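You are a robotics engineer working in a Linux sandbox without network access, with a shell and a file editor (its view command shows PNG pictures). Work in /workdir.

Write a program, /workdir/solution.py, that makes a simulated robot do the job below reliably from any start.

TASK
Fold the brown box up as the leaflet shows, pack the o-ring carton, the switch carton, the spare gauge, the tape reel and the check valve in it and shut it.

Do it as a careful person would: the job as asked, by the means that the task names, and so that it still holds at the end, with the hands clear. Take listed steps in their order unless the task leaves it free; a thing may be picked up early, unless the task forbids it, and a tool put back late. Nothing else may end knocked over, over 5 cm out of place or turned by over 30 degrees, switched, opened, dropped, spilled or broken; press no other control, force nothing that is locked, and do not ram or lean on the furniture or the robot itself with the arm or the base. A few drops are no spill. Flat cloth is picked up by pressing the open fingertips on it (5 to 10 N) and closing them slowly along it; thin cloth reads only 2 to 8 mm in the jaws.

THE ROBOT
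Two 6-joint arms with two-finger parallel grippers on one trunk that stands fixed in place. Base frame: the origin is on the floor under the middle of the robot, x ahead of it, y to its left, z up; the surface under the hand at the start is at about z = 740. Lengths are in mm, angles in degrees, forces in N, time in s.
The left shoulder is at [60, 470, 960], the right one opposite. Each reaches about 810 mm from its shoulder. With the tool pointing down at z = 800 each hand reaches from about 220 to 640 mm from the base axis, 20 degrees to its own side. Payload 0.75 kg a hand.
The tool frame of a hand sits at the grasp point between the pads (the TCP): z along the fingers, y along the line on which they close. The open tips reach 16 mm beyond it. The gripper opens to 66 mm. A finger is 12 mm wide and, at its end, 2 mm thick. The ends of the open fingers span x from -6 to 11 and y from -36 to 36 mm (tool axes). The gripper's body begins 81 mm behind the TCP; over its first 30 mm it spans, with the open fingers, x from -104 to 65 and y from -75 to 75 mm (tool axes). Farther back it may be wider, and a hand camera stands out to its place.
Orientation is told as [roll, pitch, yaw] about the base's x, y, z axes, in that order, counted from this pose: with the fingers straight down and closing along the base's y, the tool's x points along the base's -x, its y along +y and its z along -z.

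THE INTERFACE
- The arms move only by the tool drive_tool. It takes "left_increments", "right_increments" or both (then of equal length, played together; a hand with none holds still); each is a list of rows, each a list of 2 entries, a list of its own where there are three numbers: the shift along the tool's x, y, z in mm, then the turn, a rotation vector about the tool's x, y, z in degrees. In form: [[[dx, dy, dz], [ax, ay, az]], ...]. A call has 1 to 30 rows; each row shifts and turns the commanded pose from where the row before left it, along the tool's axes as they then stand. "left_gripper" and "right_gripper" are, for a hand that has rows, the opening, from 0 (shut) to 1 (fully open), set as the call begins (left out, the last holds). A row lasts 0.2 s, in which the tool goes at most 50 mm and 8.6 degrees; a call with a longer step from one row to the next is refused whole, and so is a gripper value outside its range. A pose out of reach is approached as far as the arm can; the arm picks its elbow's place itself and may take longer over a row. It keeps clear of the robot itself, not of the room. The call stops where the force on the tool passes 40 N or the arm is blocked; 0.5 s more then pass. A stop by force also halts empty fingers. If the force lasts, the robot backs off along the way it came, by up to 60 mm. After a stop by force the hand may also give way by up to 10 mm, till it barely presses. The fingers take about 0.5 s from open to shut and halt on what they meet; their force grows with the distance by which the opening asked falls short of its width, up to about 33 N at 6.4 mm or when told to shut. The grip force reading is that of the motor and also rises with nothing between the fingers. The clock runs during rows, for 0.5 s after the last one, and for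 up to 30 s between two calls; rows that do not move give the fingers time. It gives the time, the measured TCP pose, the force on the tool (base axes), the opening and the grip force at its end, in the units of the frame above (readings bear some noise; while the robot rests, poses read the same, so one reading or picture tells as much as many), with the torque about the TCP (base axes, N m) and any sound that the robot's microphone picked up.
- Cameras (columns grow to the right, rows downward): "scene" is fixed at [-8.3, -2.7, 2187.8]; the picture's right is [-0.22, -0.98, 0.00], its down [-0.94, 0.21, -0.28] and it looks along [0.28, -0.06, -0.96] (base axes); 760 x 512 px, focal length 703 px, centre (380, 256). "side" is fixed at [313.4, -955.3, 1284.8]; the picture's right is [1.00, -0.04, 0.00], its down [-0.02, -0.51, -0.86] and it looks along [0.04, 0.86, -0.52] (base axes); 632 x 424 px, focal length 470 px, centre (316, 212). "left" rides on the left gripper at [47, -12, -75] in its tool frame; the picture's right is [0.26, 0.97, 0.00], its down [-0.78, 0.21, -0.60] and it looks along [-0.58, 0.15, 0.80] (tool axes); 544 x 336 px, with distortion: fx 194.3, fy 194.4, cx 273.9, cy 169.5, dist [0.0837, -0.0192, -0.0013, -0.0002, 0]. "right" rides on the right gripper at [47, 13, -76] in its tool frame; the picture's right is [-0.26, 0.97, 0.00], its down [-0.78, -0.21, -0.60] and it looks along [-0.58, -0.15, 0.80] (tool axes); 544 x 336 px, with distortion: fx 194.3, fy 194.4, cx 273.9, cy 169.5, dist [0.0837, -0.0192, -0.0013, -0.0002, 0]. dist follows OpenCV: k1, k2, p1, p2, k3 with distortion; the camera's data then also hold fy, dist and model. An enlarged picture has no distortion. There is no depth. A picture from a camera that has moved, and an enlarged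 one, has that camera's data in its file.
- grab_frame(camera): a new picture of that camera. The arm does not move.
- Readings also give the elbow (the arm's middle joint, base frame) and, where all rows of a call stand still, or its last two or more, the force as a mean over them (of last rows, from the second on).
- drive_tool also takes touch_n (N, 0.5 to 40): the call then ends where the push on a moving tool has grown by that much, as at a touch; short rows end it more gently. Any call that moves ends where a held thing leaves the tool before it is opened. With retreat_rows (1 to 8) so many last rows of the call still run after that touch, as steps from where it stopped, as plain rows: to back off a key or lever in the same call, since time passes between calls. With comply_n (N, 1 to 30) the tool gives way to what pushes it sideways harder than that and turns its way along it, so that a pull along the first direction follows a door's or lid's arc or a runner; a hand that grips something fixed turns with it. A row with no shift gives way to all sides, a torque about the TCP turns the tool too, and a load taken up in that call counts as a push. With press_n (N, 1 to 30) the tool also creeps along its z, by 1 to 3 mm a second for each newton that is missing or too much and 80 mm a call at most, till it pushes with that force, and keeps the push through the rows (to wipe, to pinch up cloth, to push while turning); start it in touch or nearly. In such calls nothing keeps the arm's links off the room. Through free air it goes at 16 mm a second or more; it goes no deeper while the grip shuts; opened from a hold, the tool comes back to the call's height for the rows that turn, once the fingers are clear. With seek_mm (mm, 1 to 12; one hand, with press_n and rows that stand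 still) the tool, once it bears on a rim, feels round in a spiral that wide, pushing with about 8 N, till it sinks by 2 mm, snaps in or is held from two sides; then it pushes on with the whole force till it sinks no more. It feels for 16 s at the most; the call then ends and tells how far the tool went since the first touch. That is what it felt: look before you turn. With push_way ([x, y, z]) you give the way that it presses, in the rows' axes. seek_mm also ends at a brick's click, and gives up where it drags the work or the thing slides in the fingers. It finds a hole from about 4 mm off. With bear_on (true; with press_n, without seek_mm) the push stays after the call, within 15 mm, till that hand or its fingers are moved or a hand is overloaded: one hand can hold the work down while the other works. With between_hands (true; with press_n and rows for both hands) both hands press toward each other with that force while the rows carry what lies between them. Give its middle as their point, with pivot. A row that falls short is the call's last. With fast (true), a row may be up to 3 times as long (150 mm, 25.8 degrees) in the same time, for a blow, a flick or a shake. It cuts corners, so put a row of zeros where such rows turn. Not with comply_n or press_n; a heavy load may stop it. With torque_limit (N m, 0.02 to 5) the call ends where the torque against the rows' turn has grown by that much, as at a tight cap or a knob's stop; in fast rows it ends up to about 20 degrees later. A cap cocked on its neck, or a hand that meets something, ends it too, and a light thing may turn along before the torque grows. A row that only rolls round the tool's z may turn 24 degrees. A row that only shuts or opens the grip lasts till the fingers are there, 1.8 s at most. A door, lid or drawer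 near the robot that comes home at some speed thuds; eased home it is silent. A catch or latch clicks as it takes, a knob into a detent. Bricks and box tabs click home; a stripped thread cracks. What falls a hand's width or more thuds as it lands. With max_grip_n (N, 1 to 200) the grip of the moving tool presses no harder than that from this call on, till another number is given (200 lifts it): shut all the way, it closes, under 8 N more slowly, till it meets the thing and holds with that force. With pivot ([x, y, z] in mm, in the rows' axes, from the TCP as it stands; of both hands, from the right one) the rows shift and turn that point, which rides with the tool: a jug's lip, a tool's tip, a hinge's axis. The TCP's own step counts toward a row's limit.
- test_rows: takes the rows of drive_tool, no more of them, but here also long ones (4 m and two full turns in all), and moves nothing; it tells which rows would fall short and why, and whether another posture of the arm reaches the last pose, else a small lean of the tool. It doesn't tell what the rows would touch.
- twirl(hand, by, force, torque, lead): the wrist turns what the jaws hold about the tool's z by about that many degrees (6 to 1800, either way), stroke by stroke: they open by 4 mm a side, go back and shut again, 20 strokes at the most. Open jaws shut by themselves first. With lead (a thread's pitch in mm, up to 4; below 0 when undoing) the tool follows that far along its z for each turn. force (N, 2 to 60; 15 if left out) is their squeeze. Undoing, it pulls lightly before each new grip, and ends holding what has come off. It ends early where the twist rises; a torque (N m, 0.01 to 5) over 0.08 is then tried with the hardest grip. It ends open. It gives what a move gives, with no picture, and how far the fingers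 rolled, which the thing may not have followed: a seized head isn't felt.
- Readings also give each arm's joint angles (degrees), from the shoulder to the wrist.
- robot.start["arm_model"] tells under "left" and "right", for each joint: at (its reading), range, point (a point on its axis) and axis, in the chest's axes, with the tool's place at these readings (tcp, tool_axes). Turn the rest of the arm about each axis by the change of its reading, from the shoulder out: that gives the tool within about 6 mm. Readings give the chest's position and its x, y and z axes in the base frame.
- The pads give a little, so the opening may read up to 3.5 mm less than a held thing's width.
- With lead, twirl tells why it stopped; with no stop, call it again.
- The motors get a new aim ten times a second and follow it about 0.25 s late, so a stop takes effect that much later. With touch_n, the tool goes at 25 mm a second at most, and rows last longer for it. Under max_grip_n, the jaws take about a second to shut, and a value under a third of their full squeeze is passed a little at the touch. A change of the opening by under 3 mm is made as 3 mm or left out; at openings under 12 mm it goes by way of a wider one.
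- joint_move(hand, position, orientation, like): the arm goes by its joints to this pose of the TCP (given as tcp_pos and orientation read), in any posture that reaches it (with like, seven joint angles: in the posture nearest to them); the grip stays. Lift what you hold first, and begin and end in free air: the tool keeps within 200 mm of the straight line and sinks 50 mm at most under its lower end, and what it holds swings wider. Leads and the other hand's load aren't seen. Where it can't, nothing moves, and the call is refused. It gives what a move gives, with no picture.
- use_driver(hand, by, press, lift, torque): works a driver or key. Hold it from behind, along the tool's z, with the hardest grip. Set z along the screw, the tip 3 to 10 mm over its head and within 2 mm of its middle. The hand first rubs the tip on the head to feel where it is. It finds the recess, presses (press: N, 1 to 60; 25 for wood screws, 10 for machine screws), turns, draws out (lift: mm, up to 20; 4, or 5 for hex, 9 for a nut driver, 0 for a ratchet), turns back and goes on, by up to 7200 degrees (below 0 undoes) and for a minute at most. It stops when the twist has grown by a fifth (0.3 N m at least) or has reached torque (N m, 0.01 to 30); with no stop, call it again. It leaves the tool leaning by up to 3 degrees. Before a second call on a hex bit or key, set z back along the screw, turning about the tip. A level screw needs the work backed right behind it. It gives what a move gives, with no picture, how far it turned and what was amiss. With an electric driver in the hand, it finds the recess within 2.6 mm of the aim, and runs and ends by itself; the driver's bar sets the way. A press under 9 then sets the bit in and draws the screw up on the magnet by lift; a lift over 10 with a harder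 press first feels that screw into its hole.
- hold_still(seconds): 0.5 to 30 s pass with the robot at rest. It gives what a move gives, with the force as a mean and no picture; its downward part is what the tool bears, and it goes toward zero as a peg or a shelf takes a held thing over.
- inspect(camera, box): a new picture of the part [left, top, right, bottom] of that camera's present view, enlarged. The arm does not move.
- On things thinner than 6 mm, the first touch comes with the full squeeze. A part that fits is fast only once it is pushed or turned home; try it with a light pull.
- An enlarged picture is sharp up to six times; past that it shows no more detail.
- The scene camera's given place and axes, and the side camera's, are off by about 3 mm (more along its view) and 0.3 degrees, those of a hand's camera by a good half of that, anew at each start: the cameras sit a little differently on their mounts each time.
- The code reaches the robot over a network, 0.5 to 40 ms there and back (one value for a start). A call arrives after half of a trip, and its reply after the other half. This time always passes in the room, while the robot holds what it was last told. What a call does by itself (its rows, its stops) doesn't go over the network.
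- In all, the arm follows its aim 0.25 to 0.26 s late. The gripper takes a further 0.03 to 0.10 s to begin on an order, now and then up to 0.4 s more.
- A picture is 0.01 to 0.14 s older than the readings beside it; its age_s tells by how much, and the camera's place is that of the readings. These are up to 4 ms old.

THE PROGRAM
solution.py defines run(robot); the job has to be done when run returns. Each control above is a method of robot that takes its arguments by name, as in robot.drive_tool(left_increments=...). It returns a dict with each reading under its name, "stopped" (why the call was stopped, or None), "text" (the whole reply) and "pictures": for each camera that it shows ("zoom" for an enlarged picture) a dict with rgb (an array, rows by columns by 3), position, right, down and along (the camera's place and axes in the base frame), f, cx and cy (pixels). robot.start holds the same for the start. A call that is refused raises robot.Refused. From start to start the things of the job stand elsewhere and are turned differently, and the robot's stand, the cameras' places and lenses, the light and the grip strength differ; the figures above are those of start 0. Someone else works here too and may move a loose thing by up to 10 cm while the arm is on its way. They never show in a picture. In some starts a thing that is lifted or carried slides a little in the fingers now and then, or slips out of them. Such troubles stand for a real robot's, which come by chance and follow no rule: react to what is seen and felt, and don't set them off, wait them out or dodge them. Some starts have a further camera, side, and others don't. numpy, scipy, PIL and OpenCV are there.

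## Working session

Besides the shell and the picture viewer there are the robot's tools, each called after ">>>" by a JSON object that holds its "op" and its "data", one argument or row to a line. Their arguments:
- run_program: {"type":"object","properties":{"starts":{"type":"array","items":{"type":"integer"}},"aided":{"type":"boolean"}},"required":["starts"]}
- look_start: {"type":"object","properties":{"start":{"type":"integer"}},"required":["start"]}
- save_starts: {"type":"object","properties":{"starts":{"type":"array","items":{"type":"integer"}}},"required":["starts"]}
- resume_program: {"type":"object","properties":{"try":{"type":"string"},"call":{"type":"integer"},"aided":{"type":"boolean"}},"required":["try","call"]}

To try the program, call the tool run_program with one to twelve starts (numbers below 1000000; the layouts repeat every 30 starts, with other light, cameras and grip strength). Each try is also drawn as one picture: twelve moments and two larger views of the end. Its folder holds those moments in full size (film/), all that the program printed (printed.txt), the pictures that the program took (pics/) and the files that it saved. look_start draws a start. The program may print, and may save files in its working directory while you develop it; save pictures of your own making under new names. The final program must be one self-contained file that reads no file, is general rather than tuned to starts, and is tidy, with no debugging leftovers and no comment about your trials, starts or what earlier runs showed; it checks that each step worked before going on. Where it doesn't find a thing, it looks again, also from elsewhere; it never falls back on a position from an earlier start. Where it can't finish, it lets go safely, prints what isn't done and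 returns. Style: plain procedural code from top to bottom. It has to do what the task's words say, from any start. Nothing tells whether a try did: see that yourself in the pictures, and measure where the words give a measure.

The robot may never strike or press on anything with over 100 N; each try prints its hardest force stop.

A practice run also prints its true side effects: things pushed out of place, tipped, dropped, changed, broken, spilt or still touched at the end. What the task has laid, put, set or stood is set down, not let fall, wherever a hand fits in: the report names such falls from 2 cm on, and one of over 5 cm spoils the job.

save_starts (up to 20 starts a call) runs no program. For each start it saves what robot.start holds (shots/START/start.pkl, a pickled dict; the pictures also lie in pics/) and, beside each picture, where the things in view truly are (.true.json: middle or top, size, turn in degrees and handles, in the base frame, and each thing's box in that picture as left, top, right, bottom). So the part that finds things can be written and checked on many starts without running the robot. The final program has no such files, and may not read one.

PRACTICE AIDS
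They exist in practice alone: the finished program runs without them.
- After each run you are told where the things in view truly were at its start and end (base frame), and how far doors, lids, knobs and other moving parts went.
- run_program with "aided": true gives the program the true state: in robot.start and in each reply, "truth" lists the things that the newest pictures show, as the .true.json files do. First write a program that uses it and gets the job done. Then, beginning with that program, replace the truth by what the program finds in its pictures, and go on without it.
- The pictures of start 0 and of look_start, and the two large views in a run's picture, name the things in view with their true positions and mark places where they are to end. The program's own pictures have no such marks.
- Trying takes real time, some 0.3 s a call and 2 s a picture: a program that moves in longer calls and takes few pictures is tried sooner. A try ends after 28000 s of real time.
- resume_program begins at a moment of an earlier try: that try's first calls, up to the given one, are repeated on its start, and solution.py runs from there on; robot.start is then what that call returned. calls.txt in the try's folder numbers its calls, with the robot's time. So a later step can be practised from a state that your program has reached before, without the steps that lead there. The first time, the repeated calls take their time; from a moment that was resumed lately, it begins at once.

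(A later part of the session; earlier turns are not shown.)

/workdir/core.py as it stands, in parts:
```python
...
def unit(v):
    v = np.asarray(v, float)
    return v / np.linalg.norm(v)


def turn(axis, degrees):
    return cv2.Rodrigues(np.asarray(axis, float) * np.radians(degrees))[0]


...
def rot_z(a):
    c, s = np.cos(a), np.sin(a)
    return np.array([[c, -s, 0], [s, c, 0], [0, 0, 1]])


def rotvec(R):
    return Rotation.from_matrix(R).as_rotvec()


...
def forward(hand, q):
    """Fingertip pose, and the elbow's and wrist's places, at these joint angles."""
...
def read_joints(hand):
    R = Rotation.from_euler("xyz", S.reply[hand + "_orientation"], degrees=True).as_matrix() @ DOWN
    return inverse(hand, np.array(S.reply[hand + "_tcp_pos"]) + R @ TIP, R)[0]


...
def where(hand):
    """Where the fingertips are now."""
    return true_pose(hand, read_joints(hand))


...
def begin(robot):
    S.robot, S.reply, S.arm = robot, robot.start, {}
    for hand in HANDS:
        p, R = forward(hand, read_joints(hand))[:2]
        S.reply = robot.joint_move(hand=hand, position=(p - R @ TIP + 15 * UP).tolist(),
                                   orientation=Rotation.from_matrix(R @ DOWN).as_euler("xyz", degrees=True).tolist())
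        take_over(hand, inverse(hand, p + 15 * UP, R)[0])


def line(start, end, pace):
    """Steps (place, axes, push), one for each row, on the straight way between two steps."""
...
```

View /workdir/v/a.png

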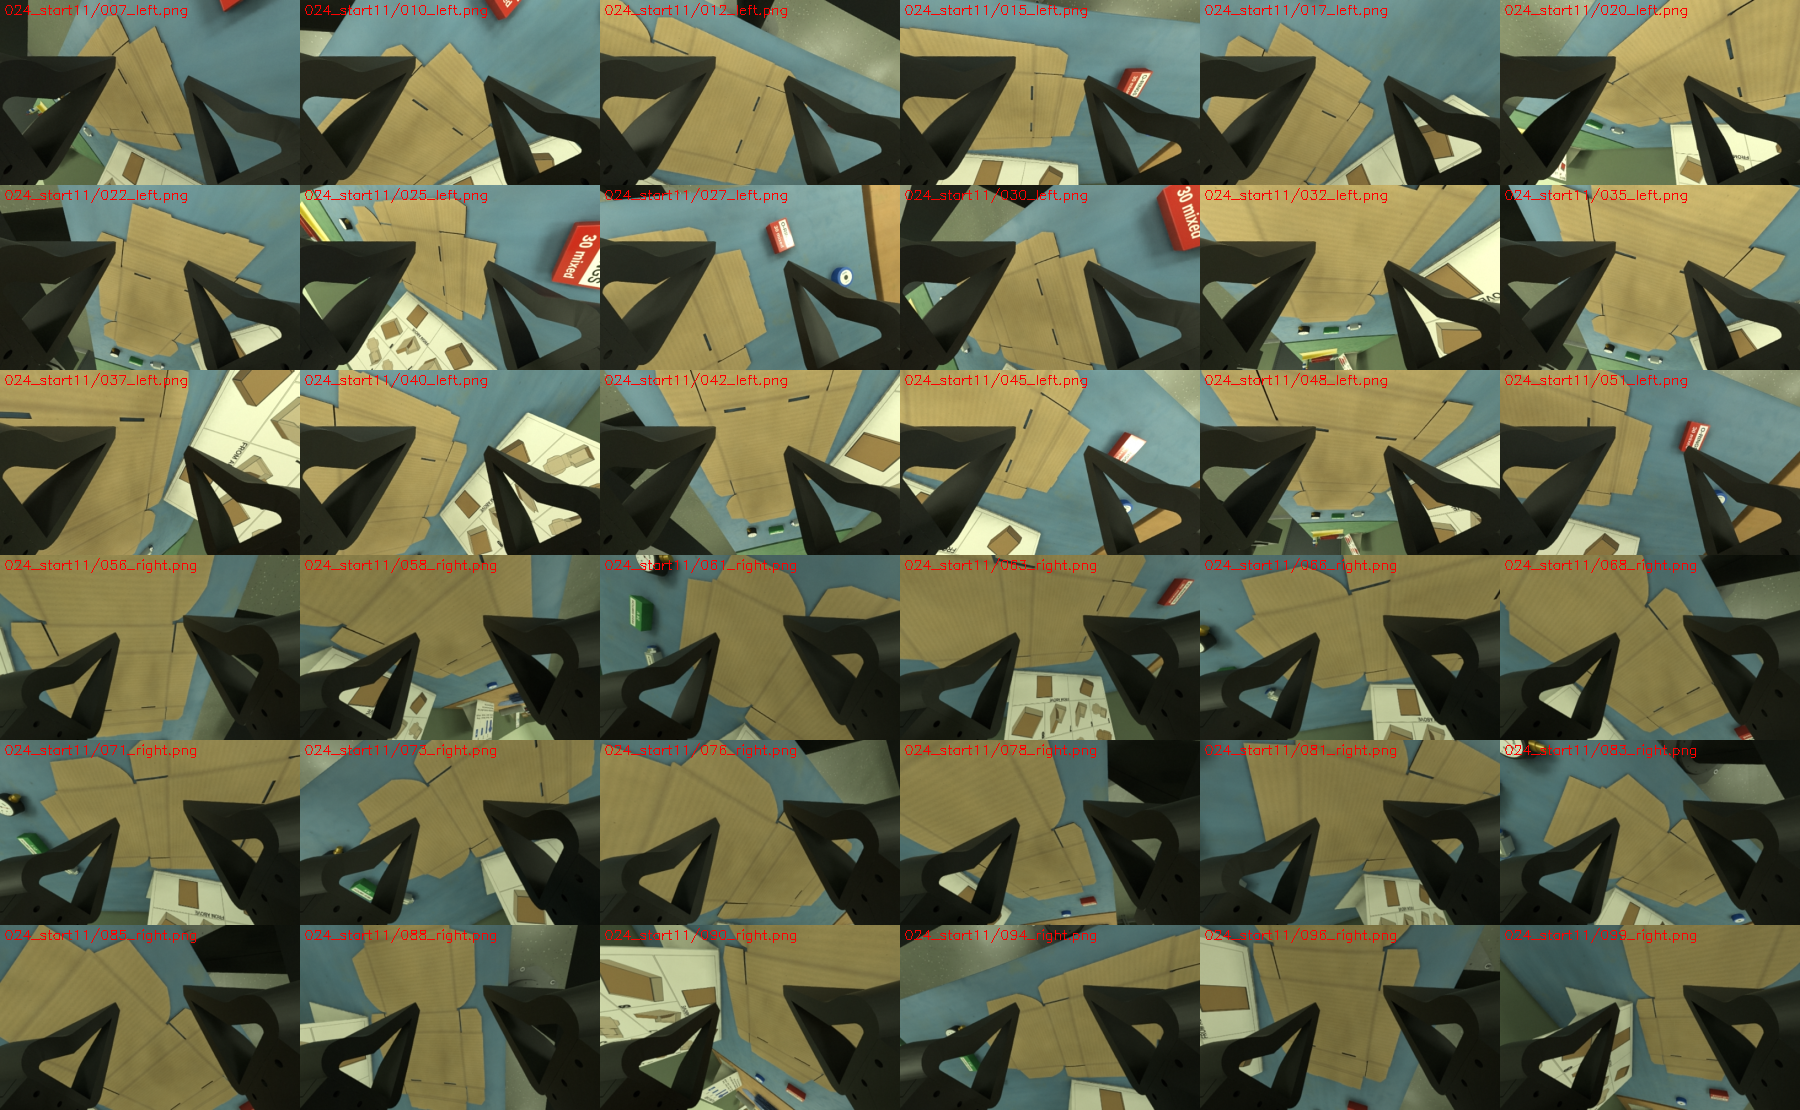

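```bash
cd /workdir; cat > box.py <<'E'


# The blank in its own axes (y toward the lid): parent, a point on the crease, way outward, outline.
def mirrored(outline):
    return [(-x, y) for x, y in outline][::-1]


SIDE = [(101.5, -83.2), (154.4, -83.2), (154.4, 83.2), (101.5, 83.2)]
EAR = [(105, 83.3), (152.8, 83.3), (152.8, 122.3), (142.6, 143), (105, 143)]
FRONT_EAR = [(x, -y) for x, y in EAR][::-1]
WING = [(97, 146), (105, 147.7), (114.7, 154), (124, 164), (133, 178), (141.7, 195.4), (141.3, 278.5), (97, 295.8)]
PANELS = {
    "base": (None, (0, 0), (0, 1), [(-101.5, -86.5), (101.5, -86.5), (101.5, 86.5), (-101.5, 86.5)]),
    "side+": ("base", (101.5, 0), (1, 0), SIDE),
    "side-": ("base", (-101.5, 0), (-1, 0), mirrored(SIDE)),
    "front ear+": ("side+", (0, -83.25), (0, -1), FRONT_EAR),
    "front ear-": ("side-", (0, -83.25), (0, -1), mirrored(FRONT_EAR)),
    "back ear+": ("side+", (0, 83.25), (0, 1), EAR),
    "back ear-": ("side-", (0, 83.25), (0, 1), mirrored(EAR)),
    "front": ("base", (0, -86.5), (0, -1), [(-103, -139.5), (103, -139.5), (103, -86.5), (-103, -86.5)]),
    "rim": ("front", (0, -139.5), (0, -1), [(-99, -146.3), (99, -146.3), (99, -139.5), (-99, -139.5)]),
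    "inner": ("rim", (0, -146.3), (0, -1), [(-96, -197.5), (96, -197.5), (99, -146.3), (-99, -146.3)]),
    "back": ("base", (0, 86.5), (0, 1), [(-101.2, 86.5), (101.2, 86.5), (101.2, 139.6), (-101.2, 139.6)]),
    "lid": ("back", (0, 139.6), (0, 1), [(-97.3, 139.6), (97.3, 139.6), (97.3, 302.5), (-97.3, 302.5)]),
    "wing+": ("lid", (97, 0), (1, 0), WING),
    "wing-": ("lid", (-97, 0), (-1, 0), mirrored(WING)),
    "flap": ("lid", (0, 302.5), (0, 1), [(-92, 302.5), (92, 302.5), (80, 347), (-80, 347)]),
}
POSE = ["x", "y", "yaw"]


def within(name, points, margin=0.0):
    """Which of these points, in the blank's axes, lie on a panel."""
    a = np.array(PANELS[name][3], float)
    along = np.roll(a, -1, 0) - a
    out = np.column_stack([along[:, 1], -along[:, 0]]) / np.linalg.norm(along, axis=1)[:, None]
    return (points[:, :2] @ out.T - (a * out).sum(1) <= margin).all(1)


def cut_edges(name):
    """Points every few mm along the cut edges of a panel, each with its outward direction."""
    corners, rows = np.array(PANELS[name][3], float), []
    for a, b in zip(corners, np.roll(corners, -1, 0)):
        n, along = max(1, int(np.linalg.norm(b - a) / 4)), unit(b - a)
        rows += [[*(a + (b - a) * (k + 0.5) / n), 0, along[1], -along[0], 0] for k in range(n)]
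    rows = np.array(rows)
    keep = ~np.any([within(other, rows[:, :3] + rows[:, 3:]) for other in PANELS], 0)
    if name == "inner":
        rows[(rows[:, 1] < -197) & (abs(abs(rows[:, 0]) - 55.5) < 16), 1] -= 3.2
    return rows[keep]


EDGES = {name: cut_edges(name) for name in PANELS}


def flat_box(x, y, yaw):
    return {**dict.fromkeys(list(PANELS)[1:], 0.0), "x": x, "y": y, "yaw": yaw}


def placed(box):
    """Rotation and shift that take each panel from the blank's axes to where it is."""
    poses = {"base": (rot_z(np.radians(box["yaw"])), np.array([box["x"], box["y"], TABLE + 1.5]))}
    for name, (parent, point, (dx, dy), _) in list(PANELS.items())[1:]:
        R, t = poses[parent]
        bent, point = R @ turn((dy, -dx, 0), box[name]), np.array([*point, 0.0])
        poses[name] = (bent, t + R @ point - bent @ point)
    return poses


def hand_hulls(p, R, opening):
    """Corner points of the convex parts of a hand."""
    def block(*rings):
        return p + np.array([(x, y, z) for xs, ys, z in rings for x in xs for y in ys], float) @ R.T
    w = opening / 2
    fingers = [block(((-6, 6), (s * w, s * (w + 2)), 0), ((-21, 25), (s * (w + 3), s * (w + 24)), -55),
                     ((-25, 30), (s * (w + 4), s * (w + 24)), -88)) for s in (1, -1)]
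    return fingers + [block(((-15, 35), (-75, 75), -88), ((-15, 35), (-75, 75), -117)),
                      block(((-104, 40), (-27, 27), -117), ((-104, 40), (-27, 27), -160)),
                      block(((45, 65), (-25, 25), -83), ((20, 65), (-25, 25), -117)),
                      block(((-35, 35), (-35, 35), -117), ((-35, 35), (-35, 35), -216))]


def camera_of(picture):
    return np.column_stack([picture[k] for k in ("right", "down", "along")]), np.array(picture["position"], float)


def project(picture, camera, points):
    """Pixel places of points."""
    local = (points - camera[1]) @ camera[0]
    x, y = local[:, :2].T / np.maximum(local[:, 2], 1.0)
    k1, k2, p1, p2 = picture.get("dist", np.zeros(5))[:4]
    r2 = np.minimum(x * x + y * y, 3.2)
    radial = 1 + k1 * r2 + k2 * r2 * r2
    x, y = x * radial + 2 * p1 * x * y + p2 * (r2 + 2 * x * x), y * radial + p1 * (r2 + 2 * y * y) + 2 * p2 * x * y
    return np.column_stack([picture["cx"] + picture["f"] * x, picture["cy"] + picture.get("fy", picture["f"]) * y])


def cardness(rgb):
    """High on the card's faces, near zero on the table and on cut edges."""
    red, green, blue = cv2.split(cv2.GaussianBlur(rgb.astype(np.float32), (0, 0), 0.6))
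    table, card = (blue > 1.15 * red) & (blue > 40), (red > 1.35 * blue) & (red > 50) & (green > 0.65 * red)
    level = red - (np.median(red[table] / blue[table]) if table.sum() > 200 else 0.6) * blue
    return level / (np.median(level[card]) if card.sum() > 200 else 100.0)


def first_hit(poses, eye, points, skip=None):
    """At what fraction of the way from the eye to each point a panel is met (inf for none)."""
    best = np.full(len(points), np.inf)
    for name, (R, t) in poses.items():
        if name != skip:
            origin, rays = (eye - t) @ R, (points - eye) @ R
            for face in (1.5, -1.5):
                k = (face - origin[2]) / np.where(abs(rays[:, 2]) < 1e-6, 1e-6, rays[:, 2])
                best = np.where((k > 0) & within(name, origin + k[:, None] * rays), np.minimum(best, k), best)
    return best


def find_edges(view, camera, poses, reach):
    """Look for the box's cut edges near where they should be: (panel, points, pixels, normals)."""
    found, eye = [], camera[1]
    width = max(1.0, reach / 4)
    steps = np.arange(-reach - width, reach + width + 0.1, 0.5)
    n = int(2 * width)
    for name, (R, t) in poses.items():
        if not len(EDGES[name]):
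            continue
        facing = np.sign((eye - t) @ R[:, 2])
        local = EDGES[name][:, :3] + 1.5 * facing * UP
        points, out = local @ R.T + t, EDGES[name][:, 3:] @ R.T
        pixels = project(view.picture, camera, points)
        tangent = project(view.picture, camera, points + np.cross(R[:, 2], out)) - pixels
        normal = tangent[:, ::-1] * [1, -1] / (np.linalg.norm(tangent, axis=1)[:, None] + 1e-9)
        scale = ((project(view.picture, camera, points + out) - pixels) * normal).sum(1)
        normal, scale = normal * np.sign(scale)[:, None], abs(scale) + 1e-6
        cut = ((project(view.picture, camera, points - 3 * facing * R[:, 2]) - pixels) * normal).sum(1)
        clear = np.isinf(first_hit(poses, eye, points + out * (2 * width / scale)[:, None], name))
        good = (clear | (cut > 1.5 * width)) & (first_hit(poses, eye, points, name) > 0.99)
        good &= (25 * scale > 2 * width) & ((points - eye) @ camera[0][:, 2] > 20)
        if not good.any():
            continue
        local, pixels, normal = local[good], pixels[good], normal[good]
        grid = (pixels[:, None] + steps[:, None] * normal[:, None]).astype(np.float32)
        total = cv2.remap(view.card, grid, None, cv2.INTER_LINEAR, borderValue=np.nan)
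        blind = np.cumsum(np.isnan(total), 1)
        total = np.cumsum(np.clip(np.nan_to_num(total), -0.2, 1.3), 1)
        step = (2 * total[:, n:-n] - total[:, :-2 * n] - total[:, 2 * n:]) / n
        step[blind[:, 2 * n:] > blind[:, :-2 * n]] = 0
        offsets = steps[n:-n] + 0.25
        k = np.clip(np.argmax(step * (1 - 0.3 * (offsets / reach) ** 2), 1), 1, len(offsets) - 2)
        before, peak, after = (step[np.arange(len(k)), k + d] for d in (-1, 0, 1))
        shift = offsets[k] + 0.25 * (before - after) / np.minimum(before - 2 * peak + after, -1e-6)
        good = (peak > 0.2) & (peak >= np.maximum(before, after)) & (np.minimum(before, after) > 0)
        found.append((name, local[good], (pixels + shift[:, None] * normal)[good], normal[good]))
    return found


def fit(views, model, spread, reaches):
    """Adjust numbers, each of a known spread about zero, till the box's edges lie on those in the views.

    The model gives, for these numbers, the box and each view's camera. Also returned: the numbers'
    remaining spread, and for each panel how many edge points agree.
    """
    def misses(numbers, edges):
        box, cameras = model(numbers)
        poses = placed(box)
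        return np.concatenate([np.zeros(0)] + [
            ((project(view.picture, camera, local @ poses[name][0].T + poses[name][1]) - pixels) * normal).sum(1) / view.grain
            for view, camera, found in zip(views, cameras, edges) for name, local, pixels, normal in found])
    numbers, spread = np.zeros(len(spread)), np.array(spread, float)
    for reach in reaches:
        box, cameras = model(numbers)
        edges = [find_edges(view, camera, placed(box), reach * view.grain) for view, camera in zip(views, cameras)]
        miss = misses(numbers, edges)
        slopes = np.array([misses(numbers + 0.01 * e * spread, edges) - miss for e in np.eye(len(spread))]).T / 0.01
        change, noise = np.zeros(len(spread)), max(0.6, reach / 6)
        for soft in (6, 4, 3, 2, 1.5, 1, 1):
            weight = 0.3 / noise**2 / (1 + ((miss + slopes @ change) / (soft * noise)) ** 2) ** 2
            normal = slopes.T @ (slopes * weight[:, None]) + np.eye(len(spread))
            change = np.linalg.solve(normal, -slopes.T @ (miss * weight) - numbers / spread)
        numbers += change * spread
    names = np.array([name for found in edges for name, local, _, _ in found for _ in local])
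    agree = abs(miss + slopes @ change) < 1.0
    return numbers, spread * np.sqrt(np.diag(np.linalg.inv(normal))), {n: int(agree[names == n].sum()) for n in PANELS}


def view_of(picture, hulls, grain=1.0):
    """A picture made ready for fitting, blind where the robot's parts stand before the lens."""
    camera, card = camera_of(picture), cardness(picture["rgb"])
    blind = np.zeros(card.shape, np.uint8)
    for corners in hulls:
        k = np.linspace(0, 1, 6)[:, None, None, None]
        points = (k * corners[:, None] + (1 - k) * corners[None]).reshape(-1, 3)
        points = points[(points - camera[1]) @ camera[0][:, 2] > 15]
        if len(points) > 2:
            pixels = np.clip(project(picture, camera, points), -3000, 4000)
            cv2.fillConvexPoly(blind, cv2.convexHull(pixels.astype(np.int32)), 1)
    dark = picture["rgb"].max(2) < 0.55 * np.percentile(picture["rgb"].max(2), 75)
    card[cv2.dilate(cv2.dilate(blind, np.ones((11, 11))) & dark, np.ones((5, 5))) > 0] = np.nan
    return SimpleNamespace(picture=picture, card=card, grain=grain)


def shifted(camera, numbers):
    """A camera turned about its own place (degrees, base axes) and shifted."""
    return turn(numbers[:3], 1) @ camera[0], camera[1] + numbers[3:6]
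E
cat > tools.py <<'E'
for f in ('core','box','dev'): exec(open(f'/workdir/{f}.py').read())
import json,time
def overlay(view,camera,box,reach=3,scale=2):
    im=view.picture['rgb'].copy(); im[np.isnan(view.card)]//=2; im[np.isnan(view.card),2]+=60
    im=cv2.resize(im,None,fx=scale,fy=scale,interpolation=cv2.INTER_CUBIC); poses=placed(box)
    for name,(R,t) in poses.items():
        P=np.c_[np.array(PANELS[name][3],float),np.zeros(len(PANELS[name][3]))]; P[:,2]=1.5*np.sign((camera[1]-t)@R[:,2])
        P=np.concatenate([np.linspace(a,b,12) for a,b in zip(P,np.roll(P,-1,0))])@R.T+t
        ok=(P-camera[1])@camera[0][:,2]>20
        px=(project(view.picture,camera,P)+.5)*scale-.5
        for a,b,o,o2 in zip(px,px[1:],ok,ok[1:]):
            if o and o2 and abs(a).max()<5000 and abs(b).max()<5000: cv2.line(im,tuple((a*16).astype(int)),tuple((b*16).astype(int)),(0,255,0),1,cv2.LINE_AA,4)
    for name,local,px,n in find_edges(view,camera,poses,reach*view.grain):
        for p in px: cv2.circle(im,tuple(((p+.5)*scale-.5).round().astype(int)),1,(255,0,0),-1)
    return im
def sheet(ims,cols,name='v/a.png',width=None):
    if width: ims=[cv2.resize(i,(width,int(i.shape[0]*width/i.shape[1])),interpolation=cv2.INTER_AREA) for i in ims]
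    h=max(i.shape[0] for i in ims); w=max(i.shape[1] for i in ims); out=np.zeros((h*-(-len(ims)//cols),w*cols,3),np.uint8)
    for k,i in enumerate(ims): out[k//cols*h:k//cols*h+i.shape[0],k%cols*w:k%cols*w+i.shape[1]]=i
    cv2.imwrite(name,out[...,::-1])
E
cat > t1.py <<'E'
exec(open('tools.py').read())
import sys
res={}
for st in (11,8):
    out,T=pickle.load(open(f'runs/024_start{st}/calib.pkl','rb')); B=flat_box(*json.load(open('boxpose.json'))[str(st)])
    ims=[];res[st]=[]
    for h,way,r in out[1:]:
        S.reply=r; pic=r['pictures'][h]; q=read_joints(h); p,R=forward(h,q)[:2]
        t0=time.time(); v=view_of(pic,hand_hulls(p,R,66)[:2]); cam=camera_of(pic)
        def model(n):
            T=turn(n[:3],1); return B,[(T@cam[0],p+T@(cam[1]-p)+n[3:])]
        n,sd,ag=fit([v],model,[4,4,4,7,7,7],[30,24,16,10,6,4,3,3])
        print(h[0],q,'rot(tool)',R.T@n[:3],'shift',n[3:],'sd',sd[[0,2,3,5]].round(2),sum(ag.values()),'%.1fs'%(time.time()-t0))
        ims.append(overlay(v,model(n)[1][0],B)); res[st].append((h,q,way,n,sd,sum(ag.values())))
    sheet(ims[::3],3,f'v/a{st}.png',660)
pickle.dump(res,open('calres.pkl','wb'))
E
python3 t1.py
```

```text
Traceback (most recent call last):
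  File "/workdir/t1.py", line 8, in <module>
    S.reply=r; pic=r['pictures'][h]; q=read_joints(h); p,R=forward(h,q)[:2]
                                       ~~~~~~~~~~~^^^
  File "<string>", line 109, in read_joints
KeyError: 'left_orientation'
```

```bash
cd /workdir; python3 -c "
import pickle,numpy as np
exec(open('tools.py').read())
out,T=pickle.load(open('runs/024_start11/calib.pkl','rb'))
r=out[1][2]; print(r.keys(), r['text'][:600]); print({k:v for k,v in r['pictures']['left'].items() if k!='rgb'})
np.set_printoptions(precision=4)
for st in (11,8,0,3):
  S.reply=pickle.load(open(f'shots/{st}/start.pkl','rb'))
  for h in HANDS:
    p,R=forward(h,read_joints(h))[:2]; c=camera_of(S.reply['pictures'][h]); print(st,h,R.T@(c[1]-p),np.degrees(rotvec(R.T@c[0])),S.reply['pictures'][h]['f'])
"
```

```text
dict_keys(['stopped', 'text', 'taken', 'truth', 'pictures']) taken
{'position': array([392.9, 306.5, 895.1]), 'right': array([ 0.4,  0.8, -0.5]), 'down': array([ 0.9, -0.1,  0.5]), 'along': array([ 0.3, -0.6, -0.7]), 'f': 194.3, 'cx': 273.9, 'cy': 169.5, 'fy': 194.4, 'dist': array([ 0.1, -0. , -0. , -0. ,  0. ]), 'model': 'radial', 'age_s': 0.05}
11 left [ 44.6549 -12.422  -91.7579] [-31.1056 -23.9305  72.3837] 194.3
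11 right [ 45.0774  12.1781 -91.525 ] [-25.6181 -33.3276 100.7439] 194.3
8 left [ 45.0081 -12.6452 -91.5762] [-31.1668 -23.9748  72.4188] 194.3
8 right [ 44.6501  11.8351 -91.819 ] [-25.6567 -33.3197 100.7966] 194.3
0 left [ 44.571  -12.5868 -91.3106] [-31.2239 -24.0366  72.4221] 194.3
0 right [ 44.2138  12.7678 -91.9651] [-25.6621 -33.3727 100.8189] 194.3
3 left [ 44.9851 -12.5924 -91.7001] [-31.1016 -23.9526  72.3787] 194.3
3 right [ 44.5349  12.2326 -91.8325] [-25.6181 -33.3664 100.7777] 194.3
```

```bash
cd /workdir; cat >> tools.py <<'E'
MOUNT={'left':(turn([-31.15,-23.97,72.4],1),np.array([44.8,-12.55,-91.6])),'right':(turn([-25.64,-33.35,100.78],1),np.array([44.6,12.25,-91.8]))}
def hand_from(h,pic):
    c=camera_of(pic); U,_,V=np.linalg.svd(c[0]@MOUNT[h][0].T); R=U@V; return c[1]-R@MOUNT[h][1],R
E
sed -i "s/S.reply=r; pic=r\['pictures'\]\[h\]; q=read_joints(h); p,R=forward(h,q)\[:2\]/pic=r['pictures'][h]; p,R=hand_from(h,pic); q=inverse(h,p,R)[0]/" t1.py; python3 t1.py
```

```text
l [ 18.   30.1  99.4  33.6  64.6 -44.1] rot(tool) [1.2 1.4 2.6] shift [ 1.1 -1.2  2.3] sd [0.1 0.1 0.4 0.3] 247 0.3s
l [45.8 26.8 95.4 -8.3 67.  -5.4] rot(tool) [0.2 1.8 2.6] shift [4.  3.  1.7] sd [0.2 0.1 0.4 0.9] 125 0.3s
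l [46.6 43.6 59.3 22.1 91.1 55.1] rot(tool) [-1.6  0.9  2.5] shift [4.1 5.3 0.9] sd [0.2 0.1 0.6 0.5] 201 0.3s
l [54.9 23.5 96.5 -0.1 63.9 49.1] rot(tool) [-1.4  1.   2.6] shift [4.8 5.1 1. ] sd [0.2 0.1 0.3 1.9] 192 0.3s
l [ 34.6  40.3  64.2 -10.4  87.3 -33.9] rot(tool) [0.9 1.6 2.5] shift [2.2 1.1 1.8] sd [0.1 0.1 0.7 0.5] 186 0.3s
l [59.8 26.2 98.3 -0.2 36.2 11.4] rot(tool) [-0.3  1.6  2.6] shift [ 4.7  2.9 -0.9] sd [0.1 0.2 0.2 0.9] 177 0.3s
l [ 33.8  28.9  91.3   9.5  64.7 -57.8] rot(tool) [1.5 1.1 2.6] shift [1.  0.7 1.2] sd [0.  0.  0.3 0.3] 307 0.3s
l [ 24.6  11.3 127.5  55.2  39.2 -33.8] rot(tool) [1.  1.6 2.6] shift [ 1.6 -2.4  1.6] sd [0.1 0.  0.2 0.5] 292 0.3s
l [ 40.5  45.5  61.8  -1.1 107.2  14.7] rot(tool) [-0.8  1.8  2.4] shift [4.6 2.1 3.4] sd [0.5 0.1 1.3 1. ] 118 0.3s
l [ 26.8  32.3  94.6  30.9  74.5 -24.3] rot(tool) [0.6 1.8 2.5] shift [1.7 0.4 2. ] sd [0.1 0.1 0.5 0.6] 153 0.3s
l [ 46.   40.2  75.2   2.5  47.8 -45.2] rot(tool) [1.3 1.3 2.7] shift [ 1.8  1.  -0.7] sd [0.1 0.1 0.8 0.2] 172 0.3s
l [ 36.1  38.9  78.7  10.5  63.9 -56.9] rot(tool) [1.5 1.1 2.6] shift [0.7 0.3 0.9] sd [0.  0.  0.3 0.1] 257 0.3s
l [ 52.   41.9  80.2 -42.1  47.1 -15.9] rot(tool) [0.3 1.6 2.6] shift [4.9 2.8 0.6] sd [0.3 0.3 1.4 1.7] 140 0.3s
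l [ 41.5  26.2  85.  -21.5  63.2 -29.8] rot(tool) [0.9 1.6 2.7] shift [3.4 2.4 0.6] sd [0.1 0.1 1.3 0.4] 226 0.3s
l [ 49.7  29.8  83.6  -6.2  58.3 -56.6] rot(tool) [1.5 1.  2.6] shift [ 1.9  2.  -0.1] sd [0.1 0.1 0.6 0.3] 221 0.3s
l [43.8 30.1 81.9  4.8 72.6 58.5] rot(tool) [-1.6  0.8  2.6] shift [3.3 5.  1.2] sd [0.2 0.1 0.8 1.1] 158 0.3s
l [ 37.5  29.7  96.4  13.   38.9 -63.2] rot(tool) [1.7 0.8 2.6] shift [ 0.3 -0.6 -0.5] sd [0.  0.1 0.3 0.2] 247 0.3s
l [38.  19.2 97.6  5.8 70.9 40.6] rot(tool) [-1.3  1.3  2.6] shift [3.5 4.2 1.7] sd [0.4 0.1 0.9 1.2] 127 0.3s
r [ 47.   40.7  72.1  -3.9  77.2 -54.7] rot(tool) [ 0.2 -1.4 -2.6] shift [-2.4  0.8  5.1] sd [0.1 0.1 0.4 0.3] 225 0.3s
r [ 44.2  36.   82.5  16.4  50.1 -31.5] rot(tool) [-0.1 -1.3 -2.1] shift [-2.2 -0.7  6.2] sd [0.1 0.2 0.8 0.5] 148 0.3s
r [47.7 43.9 69.9 -9.3 90.3 16.6] rot(tool) [-1.5 -0.5 -3. ] shift [-3.3  4.6  3.5] sd [0.1 0.1 0.4 0.5] 157 0.3s
r [47.6 27.7 83.2 10.5 56.7 21.3] rot(tool) [-1.1 -0.6 -2.2] shift [-3.1  1.2  6.8] sd [0.1 0.1 0.4 0.4] 157 0.3s
r [49.9 27.3 94.  -3.1 54.9 50.6] rot(tool) [-1.4  0.3 -2.1] shift [-2.9  3.8  5.8] sd [0.1 0.1 0.2 0.5] 185 0.3s
r [53.  40.4 67.8 -2.6 84.9 -7.1] rot(tool) [-1.1 -1.1 -2.7] shift [-3.4  2.6  5.3] sd [0.1 0.1 0.3 0.5] 209 0.3s
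r [53.1 36.8 71.3 -2.8 76.8 48.8] rot(tool) [-1.5  0.3 -2.6] shift [-3.1  4.3  5.4] sd [0.1 0.1 0.3 0.7] 211 0.3s
r [43.6 24.2 87.2 12.4 62.9 56.8] rot(tool) [-1.4  0.4 -2.3] shift [-0.8  2.8  6.5] sd [0.1 0.1 0.6 0.5] 226 0.3s
r [ 32.2  30.8  97.8  21.3  65.  -26. ] rot(tool) [-0.5 -1.3 -2.4] shift [0.  1.4 5.7] sd [0.1 0.1 0.2 0.3] 215 0.3s
r [ 44.4  19.2 112.4   5.3  45.6 -39.8] rot(tool) [ 0.1 -1.3 -2.1] shift [-2.5  0.4  4.9] sd [0.1 0.1 0.2 0.7] 260 0.3s
r [ 27.4  23.4 106.2  21.8  49.7 -13.9] rot(tool) [-0.6 -1.  -2.1] shift [-0.8  0.6  5.9] sd [0.1 0.  0.2 0.2] 217 0.3s
r [ 44.3  13.8 110.6   3.2  59.6  -8.7] rot(tool) [-0.8 -1.  -2.3] shift [-2.8  2.2  5. ] sd [0.1 0.1 0.3 0.5] 278 0.3s
r [ 41.6  29.1  95.6   6.4  69.3 -21.4] rot(tool) [-0.5 -1.2 -2.5] shift [-2.   2.3  5.4] sd [0.1 0.1 0.2 0.3] 147 0.3s
r [ 58.9  26.1  88.1 -20.   79.7 -28.6] rot(tool) [-0.5 -1.4 -2.6] shift [-4.8  1.5  3.2] sd [0.1 0.1 0.4 0.5] 260 0.3s
r [ 47.3  32.5  93.3 -38.   28.3 -27.4] rot(tool) [ 0.1 -1.1 -1.9] shift [-4.9 -2.5  2.8] sd [0.2 0.2 1.3 1.1] 192 0.3s
r [55.3 36.9 69.1  5.6 85.6 59.7] rot(tool) [-1.5  0.6 -2.8] shift [-1.8  4.6  5.5] sd [0.1 0.1 0.3 1. ] 239 0.3s
r [ 60.9  39.7  72.3 -21.8  71.2 -35. ] rot(tool) [-0.3 -1.3 -2.4] shift [-4.7  0.4  4. ] sd [0.1 0.1 0.3 0.5] 212 0.3s
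r [ 36.6  34.6  69.9 -10.9  67.9 -52.2] rot(tool) [ 0.2 -1.4 -2.3] shift [-3.8 -0.1  3.8] sd [0.1 0.1 1.  0.7] 210 0.3s
l [ 18.2  30.5  99.   33.3  64.7 -43.9] rot(tool) [0.7 2.3 1. ] shift [-2.9  2.1  0.8] sd [0.1 0.1 0.5 0.4] 223 0.3s
l [45.7 27.  95.1 -8.4 67.3 -5.2] rot(tool) [-0.7  2.2  1. ] shift [1.9 6.5 1.8] sd [0.2 0.1 0.7 0.4] 164 0.3s
l [46.7 44.2 58.5 22.3 91.5 55. ] rot(tool) [-2.4  0.4  0.6] shift [0.4 5.8 0.4] sd [0.1 0.1 0.4 0.2] 206 0.3s
l [54.7 23.7 96.2 -0.  64.1 48.7] rot(tool) [-2.2  0.8  1.1] shift [1.8 6.2 0.9] sd [0.2 0.1 0.6 1.4] 152 0.3s
l [ 34.6  40.4  64.4 -10.4  87.2 -34.1] rot(tool) [0.3 2.3 0.7] shift [0.9 5.  2.6] sd [0.3 0.1 1.  1.4] 168 0.3s
l [59.6 26.2 98.  -0.4 36.5 11. ] rot(tool) [-0.8  2.   1.4] shift [ 1.5  6.7 -3.3] sd [0.1 0.2 0.8 1.2] 160 0.3s
l [ 34.   28.9  91.    9.4  64.7 -57.4] rot(tool) [1.3 1.9 1. ] shift [0.1 5.7 0. ] sd [0.1 0.  0.3 0.3] 290 0.3s
l [ 24.9  11.5 127.3  55.1  39.2 -33.7] rot(tool) [0.6 2.2 1.3] shift [-3.8 -1.9 -0.2] sd [0.1 0.1 0.4 0.5] 246 0.3s
l [ 40.5  46.   61.2  -1.  107.6  14.5] rot(tool) [-1.7  1.9  0.2] shift [1.6 4.3 5.1] sd [0.3 0.1 1.  0.5] 132 0.3s
l [ 27.   32.2  94.7  31.2  74.1 -24.2] rot(tool) [-0.1  2.4  0.8] shift [-2.2  4.   1.3] sd [0.1 0.1 0.5 0.3] 208 0.3s
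l [ 45.9  40.3  75.1   2.5  47.8 -44.8] rot(tool) [1.1 2.  1.3] shift [ 0.9  4.6 -3.1] sd [0.1 0.2 1.3 0.9] 166 0.3s
l [ 36.2  39.   78.5  10.6  64.  -57. ] rot(tool) [1.3 1.9 1.1] shift [-0.   5.3 -1. ] sd [0.1 0.  0.3 0.3] 236 0.3s
l [ 49.7  29.9  83.5  -6.3  58.3 -56.6] rot(tool) [1.4 1.7 1.1] shift [ 2.5  7.1 -1.5] sd [0.1 0.1 0.7 0.3] 187 0.3s
l [43.9 30.2 81.7  4.6 72.8 58.6] rot(tool) [-2.6  0.3  0.9] shift [0.  4.3 0.2] sd [0.6 0.4 3.1 1.1] 98 0.3s
l [ 37.4  29.9  96.   13.1  39.5 -62.8] rot(tool) [1.7 1.4 1.4] shift [-0.4  3.9 -3.6] sd [0.1 0.1 0.5 0.7] 211 0.3s
l [38.  19.4 97.3  5.7 71.  40.7] rot(tool) [-2.   1.4  1. ] shift [0.6 5.4 2.3] sd [0.5 0.2 2.5 4.4] 97 0.3s
l [40.  31.7 88.4 11.9 57.5 46.5] rot(tool) [-2.3  1.2  1. ] shift [-0.8  3.7 -0.3] sd [0.6 0.8 2.3 3. ] 78 0.3s
l [ 31.5  25.2 104.2  33.6  50.6 -43.9] rot(tool) [1.  2.1 1.2] shift [-2.7  3.  -1.4] sd [0.1 0.1 0.6 0.3] 201 0.3s
r [50.1 27.4 94.3 -2.9 54.7 50.7] rot(tool) [ 4.  -1.5 -6.4] shift [ 4.6 -2.7 -1.8] sd [0.1 0.1 0.2 0.4] 178 0.3s
r [53.  40.5 67.5 -2.6 85.1 -6.8] rot(tool) [ 4.5  2.7 -4. ] shift [ 7.  -4.4  0.7] sd [0.1 0.1 0.4 0.4] 213 0.3s
r [53.1 36.7 71.4 -2.8 76.5 49.1] rot(tool) [ 4.6 -2.1 -4.8] shift [ 6.1 -3.6 -1. ] sd [0.1 0.1 0.4 0.5] 188 0.3s
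r [43.6 24.3 87.  12.8 62.6 56.5] rot(tool) [ 4.2 -2.1 -5.8] shift [ 1.7 -3.8 -6. ] sd [0.1 0.1 0.6 0.6] 192 0.3s
r [ 32.4  30.7  97.6  21.2  65.  -25.8] rot(tool) [ 3.3  4.2 -5.4] shift [-0.4 -6.8 -4. ] sd [0.1 0.1 0.2 0.4] 157 0.3s
r [ 44.3  19.2 112.7   5.3  45.3 -39.9] rot(tool) [ 1.2  3.9 -7. ] shift [ 3.4 -4.2 -3. ] sd [0.1 0.1 0.2 0.7] 238 0.3s
r [ 27.4  23.4 106.2  22.3  49.6 -13.8] rot(tool) [ 3.1  3.2 -6.6] shift [-2.9 -2.6 -5.2] sd [0.1 0.1 0.2 0.2] 184 0.3s
r [ 44.1  13.8 110.6   3.1  59.4  -9. ] rot(tool) [ 3.7  2.9 -6. ] shift [ 5.8 -5.4 -1.1] sd [0.1 0.1 0.3 0.5] 235 0.3s
r [ 41.6  29.2  95.1   6.4  69.7 -21.7] rot(tool) [ 3.6  4.  -5.2] shift [ 5.3 -6.4 -0.7] sd [0.2 0.1 0.2 0.4] 149 0.3s
r [ 58.9  26.1  88.3 -20.   79.4 -28.6] rot(tool) [ 3.4  3.8 -4.5] shift [10.2 -1.6  4.7] sd [0.1 0.1 0.5 0.8] 194 0.3s
r [ 47.4  32.9  92.8 -37.9  28.5 -27.3] rot(tool) [ 0.9  2.4 -7.6] shift [2.  4.6 0.7] sd [0.4 0.3 1.9 2.1] 158 0.3s
r [55.3 36.6 69.3  5.9 85.4 59.9] rot(tool) [ 4.3 -3.1 -4.1] shift [ 6.2 -5.2 -2.8] sd [0.1 0.1 0.4 0.9] 205 0.3s
r [ 60.9  39.6  72.6 -21.9  70.6 -35.2] rot(tool) [ 2.6  4.  -5.2] shift [ 7.6 -0.7  3.9] sd [0.1 0.1 0.3 0.3] 183 0.3s
r [ 40.7  22.4  98.7  27.4  64.7 -42.6] rot(tool) [ 1.6  5.  -5.4] shift [-0.5 -7.  -6.9] sd [0.1 0.1 0.3 0.8] 225 0.3s
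r [ 45.3  28.6  82.8 -12.2  75.8 -25.9] rot(tool) [ 3.5  3.7 -4.8] shift [ 7.  -3.2  2.4] sd [0.1 0.1 1.4 0.8] 176 0.3s
r [ 45.1  15.5 106.5 -15.1  65.  -22.8] rot(tool) [ 3.4  3.4 -5.7] shift [ 9.1 -2.9  2.7] sd [0.1 0.1 0.6 0.8] 179 0.3s
r [ 59.6  39.3  77.  -31.7  53.4  -9.6] rot(tool) [ 3.2  2.2 -6.3] shift [4.8 2.4 3.3] sd [0.4 0.4 2.  1.2] 151 0.3s
r [ 37.4  17.7  98.    0.3  80.5 -14.7] rot(tool) [ 4.2  3.3 -4.5] shift [ 7.2 -6.2  0.8] sd [0.2 0.1 0.8 1.1] 151 0.3s
```

View /workdir/v/a11.png

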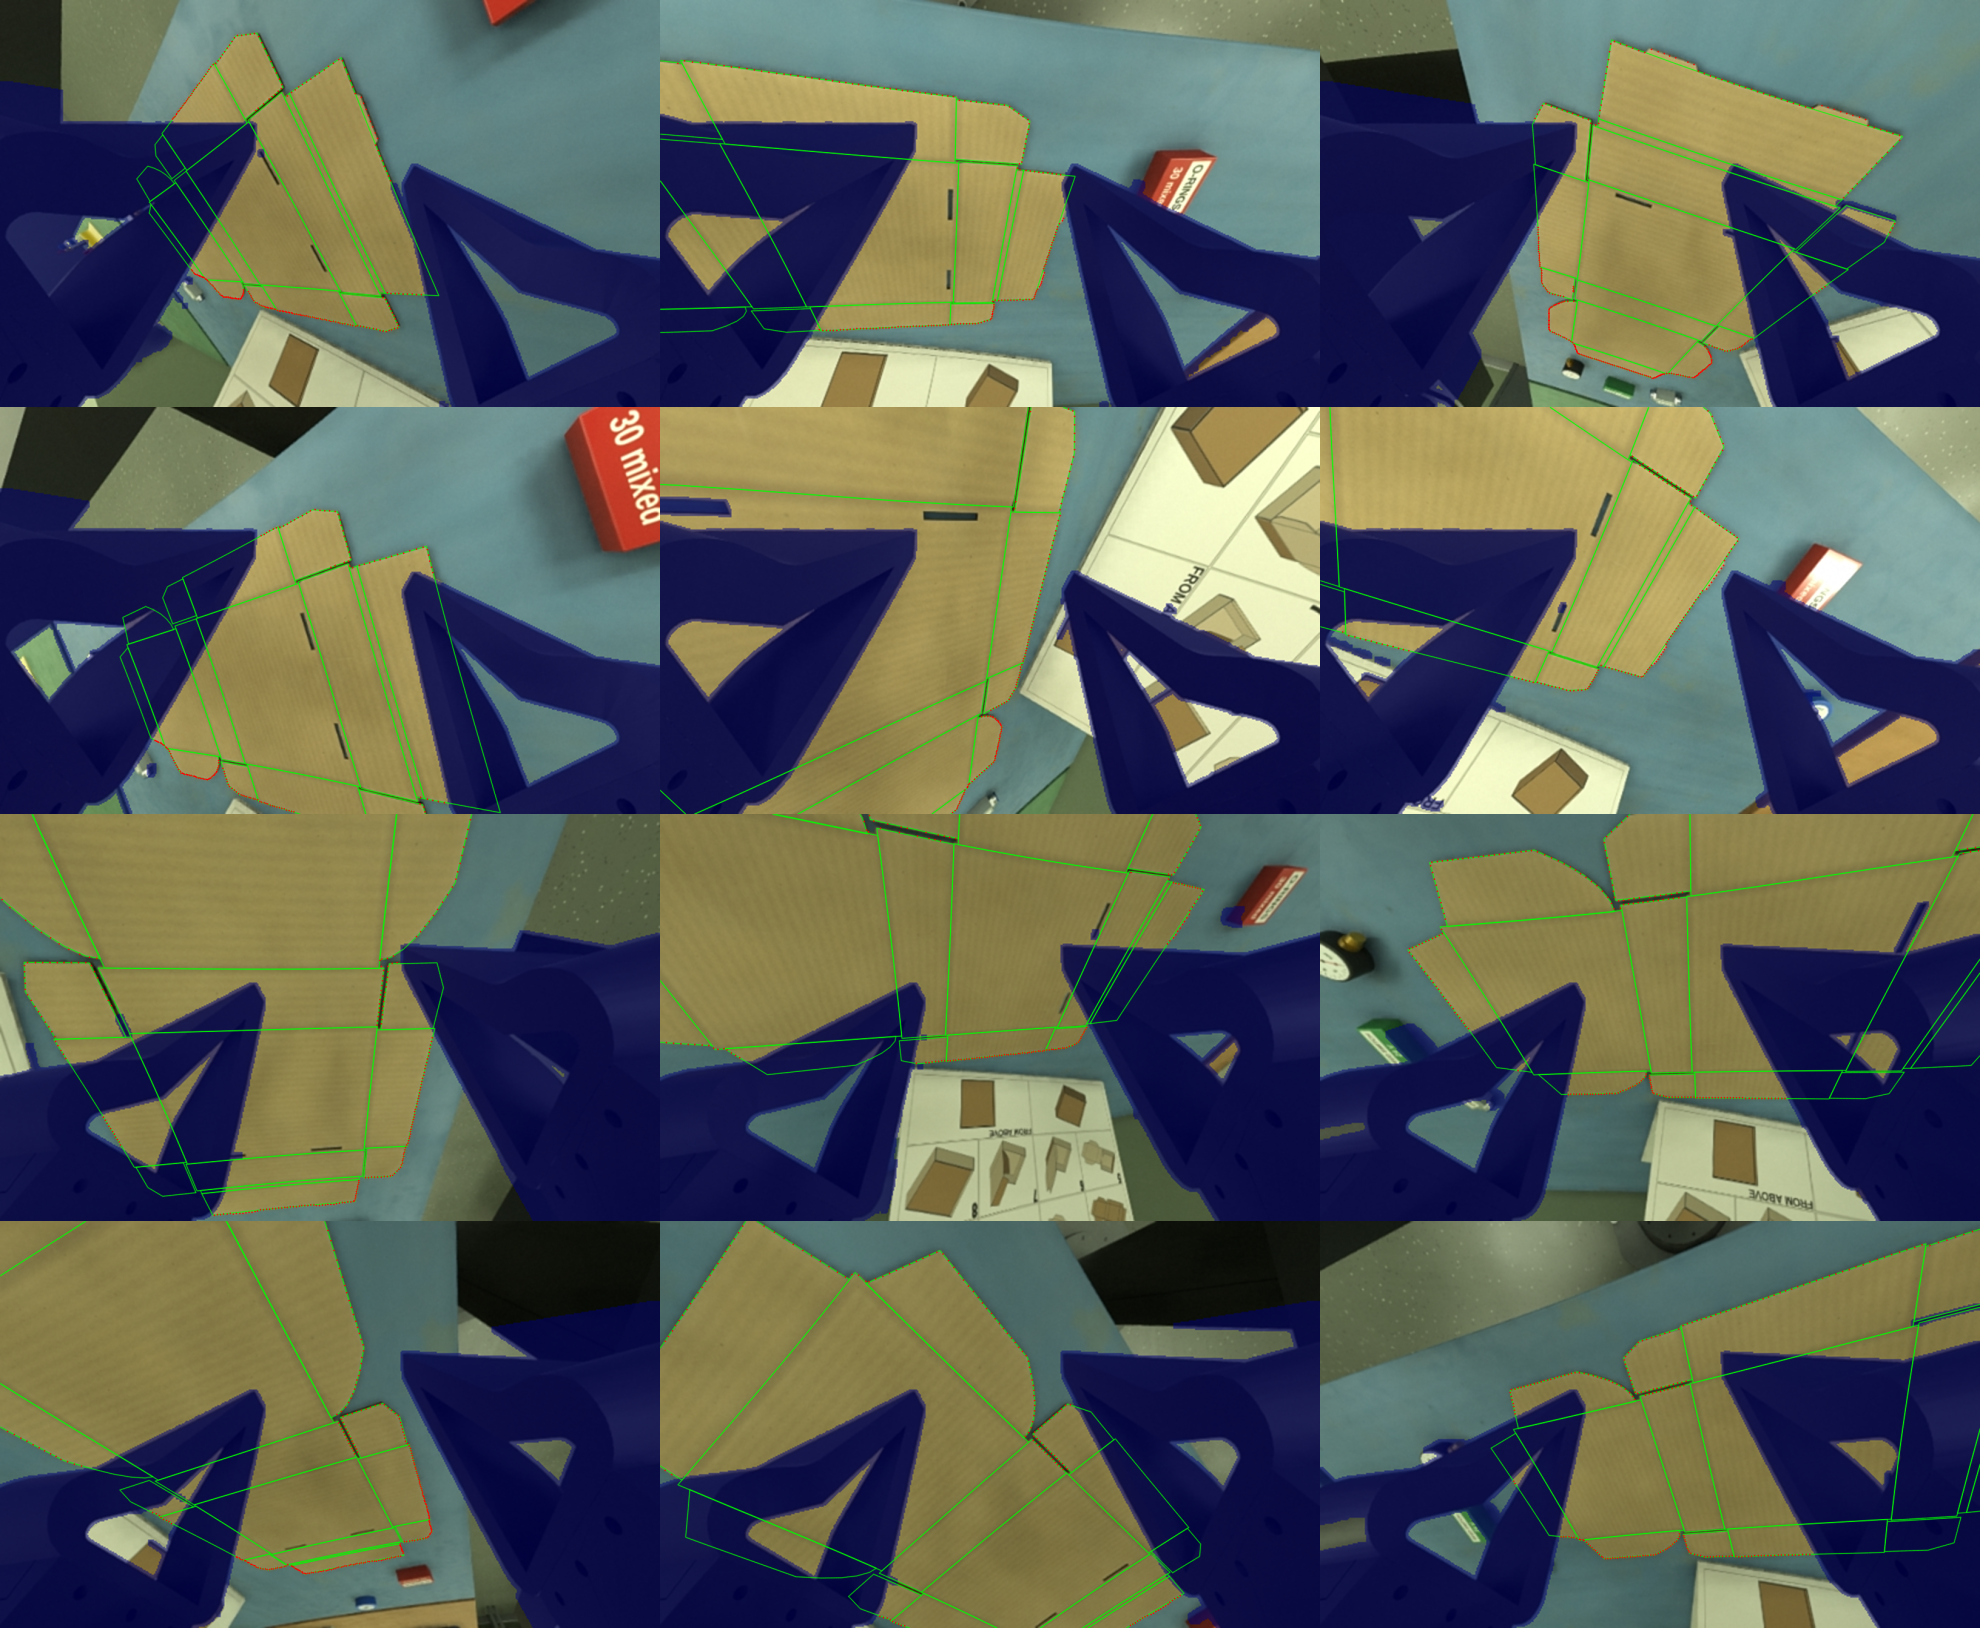

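```bash
cd /workdir; cat > t2.py <<'E'
exec(open('tools.py').read())
np.set_printoptions(precision=2)
res=pickle.load(open('calres.pkl','rb'))
for st in res:
  for h in HANDS:
    D=[d for d in res[st] if d[0]==h]
    for label,use in (('joints',[0,1,2,3,4,5]),('+mount',list(range(12))),('+sag',list(range(15))),('+way',list(range(15))+[15,16,17,18,19,20])):
      def f(x,raw=False):
        z=np.zeros(21); z[use]=x; r=[]
        for _,q,way,n,sd,ag in D:
            a=np.radians(q); fore=np.sin(a[1]+a[2]); hd=fore*np.cos(a[4])+np.cos(a[1]+a[2])*np.sin(a[4])*np.cos(a[3])
            p,R=forward(h,q)[:2]; p2,R2=forward(h,q+z[:6]+[0,z[12]*(np.sin(a[1])+fore),z[13]*fore,0,z[14]*hd,0]+z[15:]*way)[:2]
            p2=p2+R2@z[9:12]; R2=R2@turn(z[6:9],1)
            e=np.r_[np.degrees(rotvec(R2@R.T))-n[:3],p2-p-n[3:]]
            r.append(e if raw else e/np.hypot(sd,[.05]*3+[.3]*3))
        return np.array(r) if raw else np.r_[np.ravel(r),z[6:9]/.3,z[9:12]/2,z[12:]/.5]
      s=least_squares(f,np.zeros(len(use))); print(st,h,label,'rms',f(s.x,True).std(0),'x',s.x)
E
python3 t2.py
```

```text
11 left joints rms [0.11 0.07 0.18 1.28 1.84 0.53] x [-0.19  0.96 -1.78 -0.36  2.33 -2.53]
11 left +mount rms [0.14 0.06 0.11 0.66 0.83 0.54] x [-0.23  0.65 -1.06 -0.3   2.14 -2.64  0.04 -0.04 -0.   -3.35  1.26 -1.  ]
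11 left +sag rms [0.14 0.07 0.12 0.51 0.82 0.35] x [-0.28  1.01 -0.57 -0.28  2.21 -2.7   0.03 -0.04 -0.   -3.44  0.88 -0.95 -0.21 -0.68 -0.25]
11 left +way rms [0.14 0.07 0.12 0.48 0.81 0.32] x [-0.27  1.05 -0.64 -0.32  2.2  -2.68  0.03 -0.03 -0.   -3.28  0.85 -1.07 -0.22 -0.63 -0.27 -0.01  0.    0.01  0.05  0.    0.03]
11 right joints rms [0.06 0.1  0.08 0.96 1.76 0.96] x [-0.07 -1.15  0.89  1.16 -0.68 -2.92]
11 right +mount rms [0.05 0.07 0.07 0.34 0.39 0.38] x [-0.22 -0.56  0.67  1.17 -1.06 -3.08  0.03  0.06 -0.    1.68  2.   -3.91]
11 right +sag rms [0.05 0.07 0.07 0.3  0.37 0.39] x [-0.21 -0.52  0.55  1.16 -1.07 -3.07  0.02  0.07 -0.    1.67  2.02 -3.87 -0.04  0.16  0.1 ]
11 right +way rms [0.05 0.07 0.07 0.34 0.28 0.4 ] x [-0.22 -0.48  0.47  1.16 -1.03 -3.07  0.02  0.07 -0.    1.63  2.01 -3.61 -0.09  0.24  0.17  0.01  0.02 -0.01 -0.02  0.   -0.  ]
8 left joints rms [0.14 0.12 0.1  0.61 1.09 0.72] x [-0.11  0.7  -1.11 -1.1   2.42 -0.62]
8 left +mount rms [0.14 0.11 0.09 0.55 1.01 0.64] x [-0.07  0.88 -1.22 -0.98  2.43 -0.63 -0.12  0.03 -0.    0.46  0.56 -1.03]
8 left +sag rms [0.15 0.12 0.1  0.5  1.02 0.52] x [-0.11  1.37 -1.07 -0.99  2.48 -0.67 -0.11 -0.   -0.    0.28  0.18 -1.03 -0.32 -0.25 -0.18]
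8 left +way rms [0.17 0.14 0.08 0.42 0.96 0.49] x [-0.09  1.36 -1.1  -1.04  2.47 -0.64 -0.11  0.   -0.    0.43  0.14 -1.2  -0.29 -0.26 -0.24 -0.   -0.    0.02  0.07  0.    0.02]
8 right joints rms [0.11 0.12 0.15 0.79 0.78 0.73] x [ 1.24  1.45 -1.92 -4.74  2.44 -2.49]
8 right +mount rms [0.09 0.15 0.12 0.76 0.67 0.73] x [ 1.14  1.47 -1.8  -4.65  2.18 -2.62  0.09  0.19 -0.    0.08  0.66 -0.98]
8 right +sag rms [0.1  0.15 0.12 0.76 0.66 0.62] x [ 1.11  1.89 -1.83 -4.61  2.2  -2.65  0.13  0.17 -0.    0.12  0.72 -1.15 -0.28 -0.01 -0.03]
8 right +way rms [0.13 0.16 0.1  0.57 0.6  0.53] x [ 1.12  1.95 -1.75 -4.6   2.06 -2.65  0.13  0.15 -0.    0.38  0.65 -2.26 -0.22 -0.07 -0.05 -0.06 -0.04  0.    0.07  0.01 -0.02]
```

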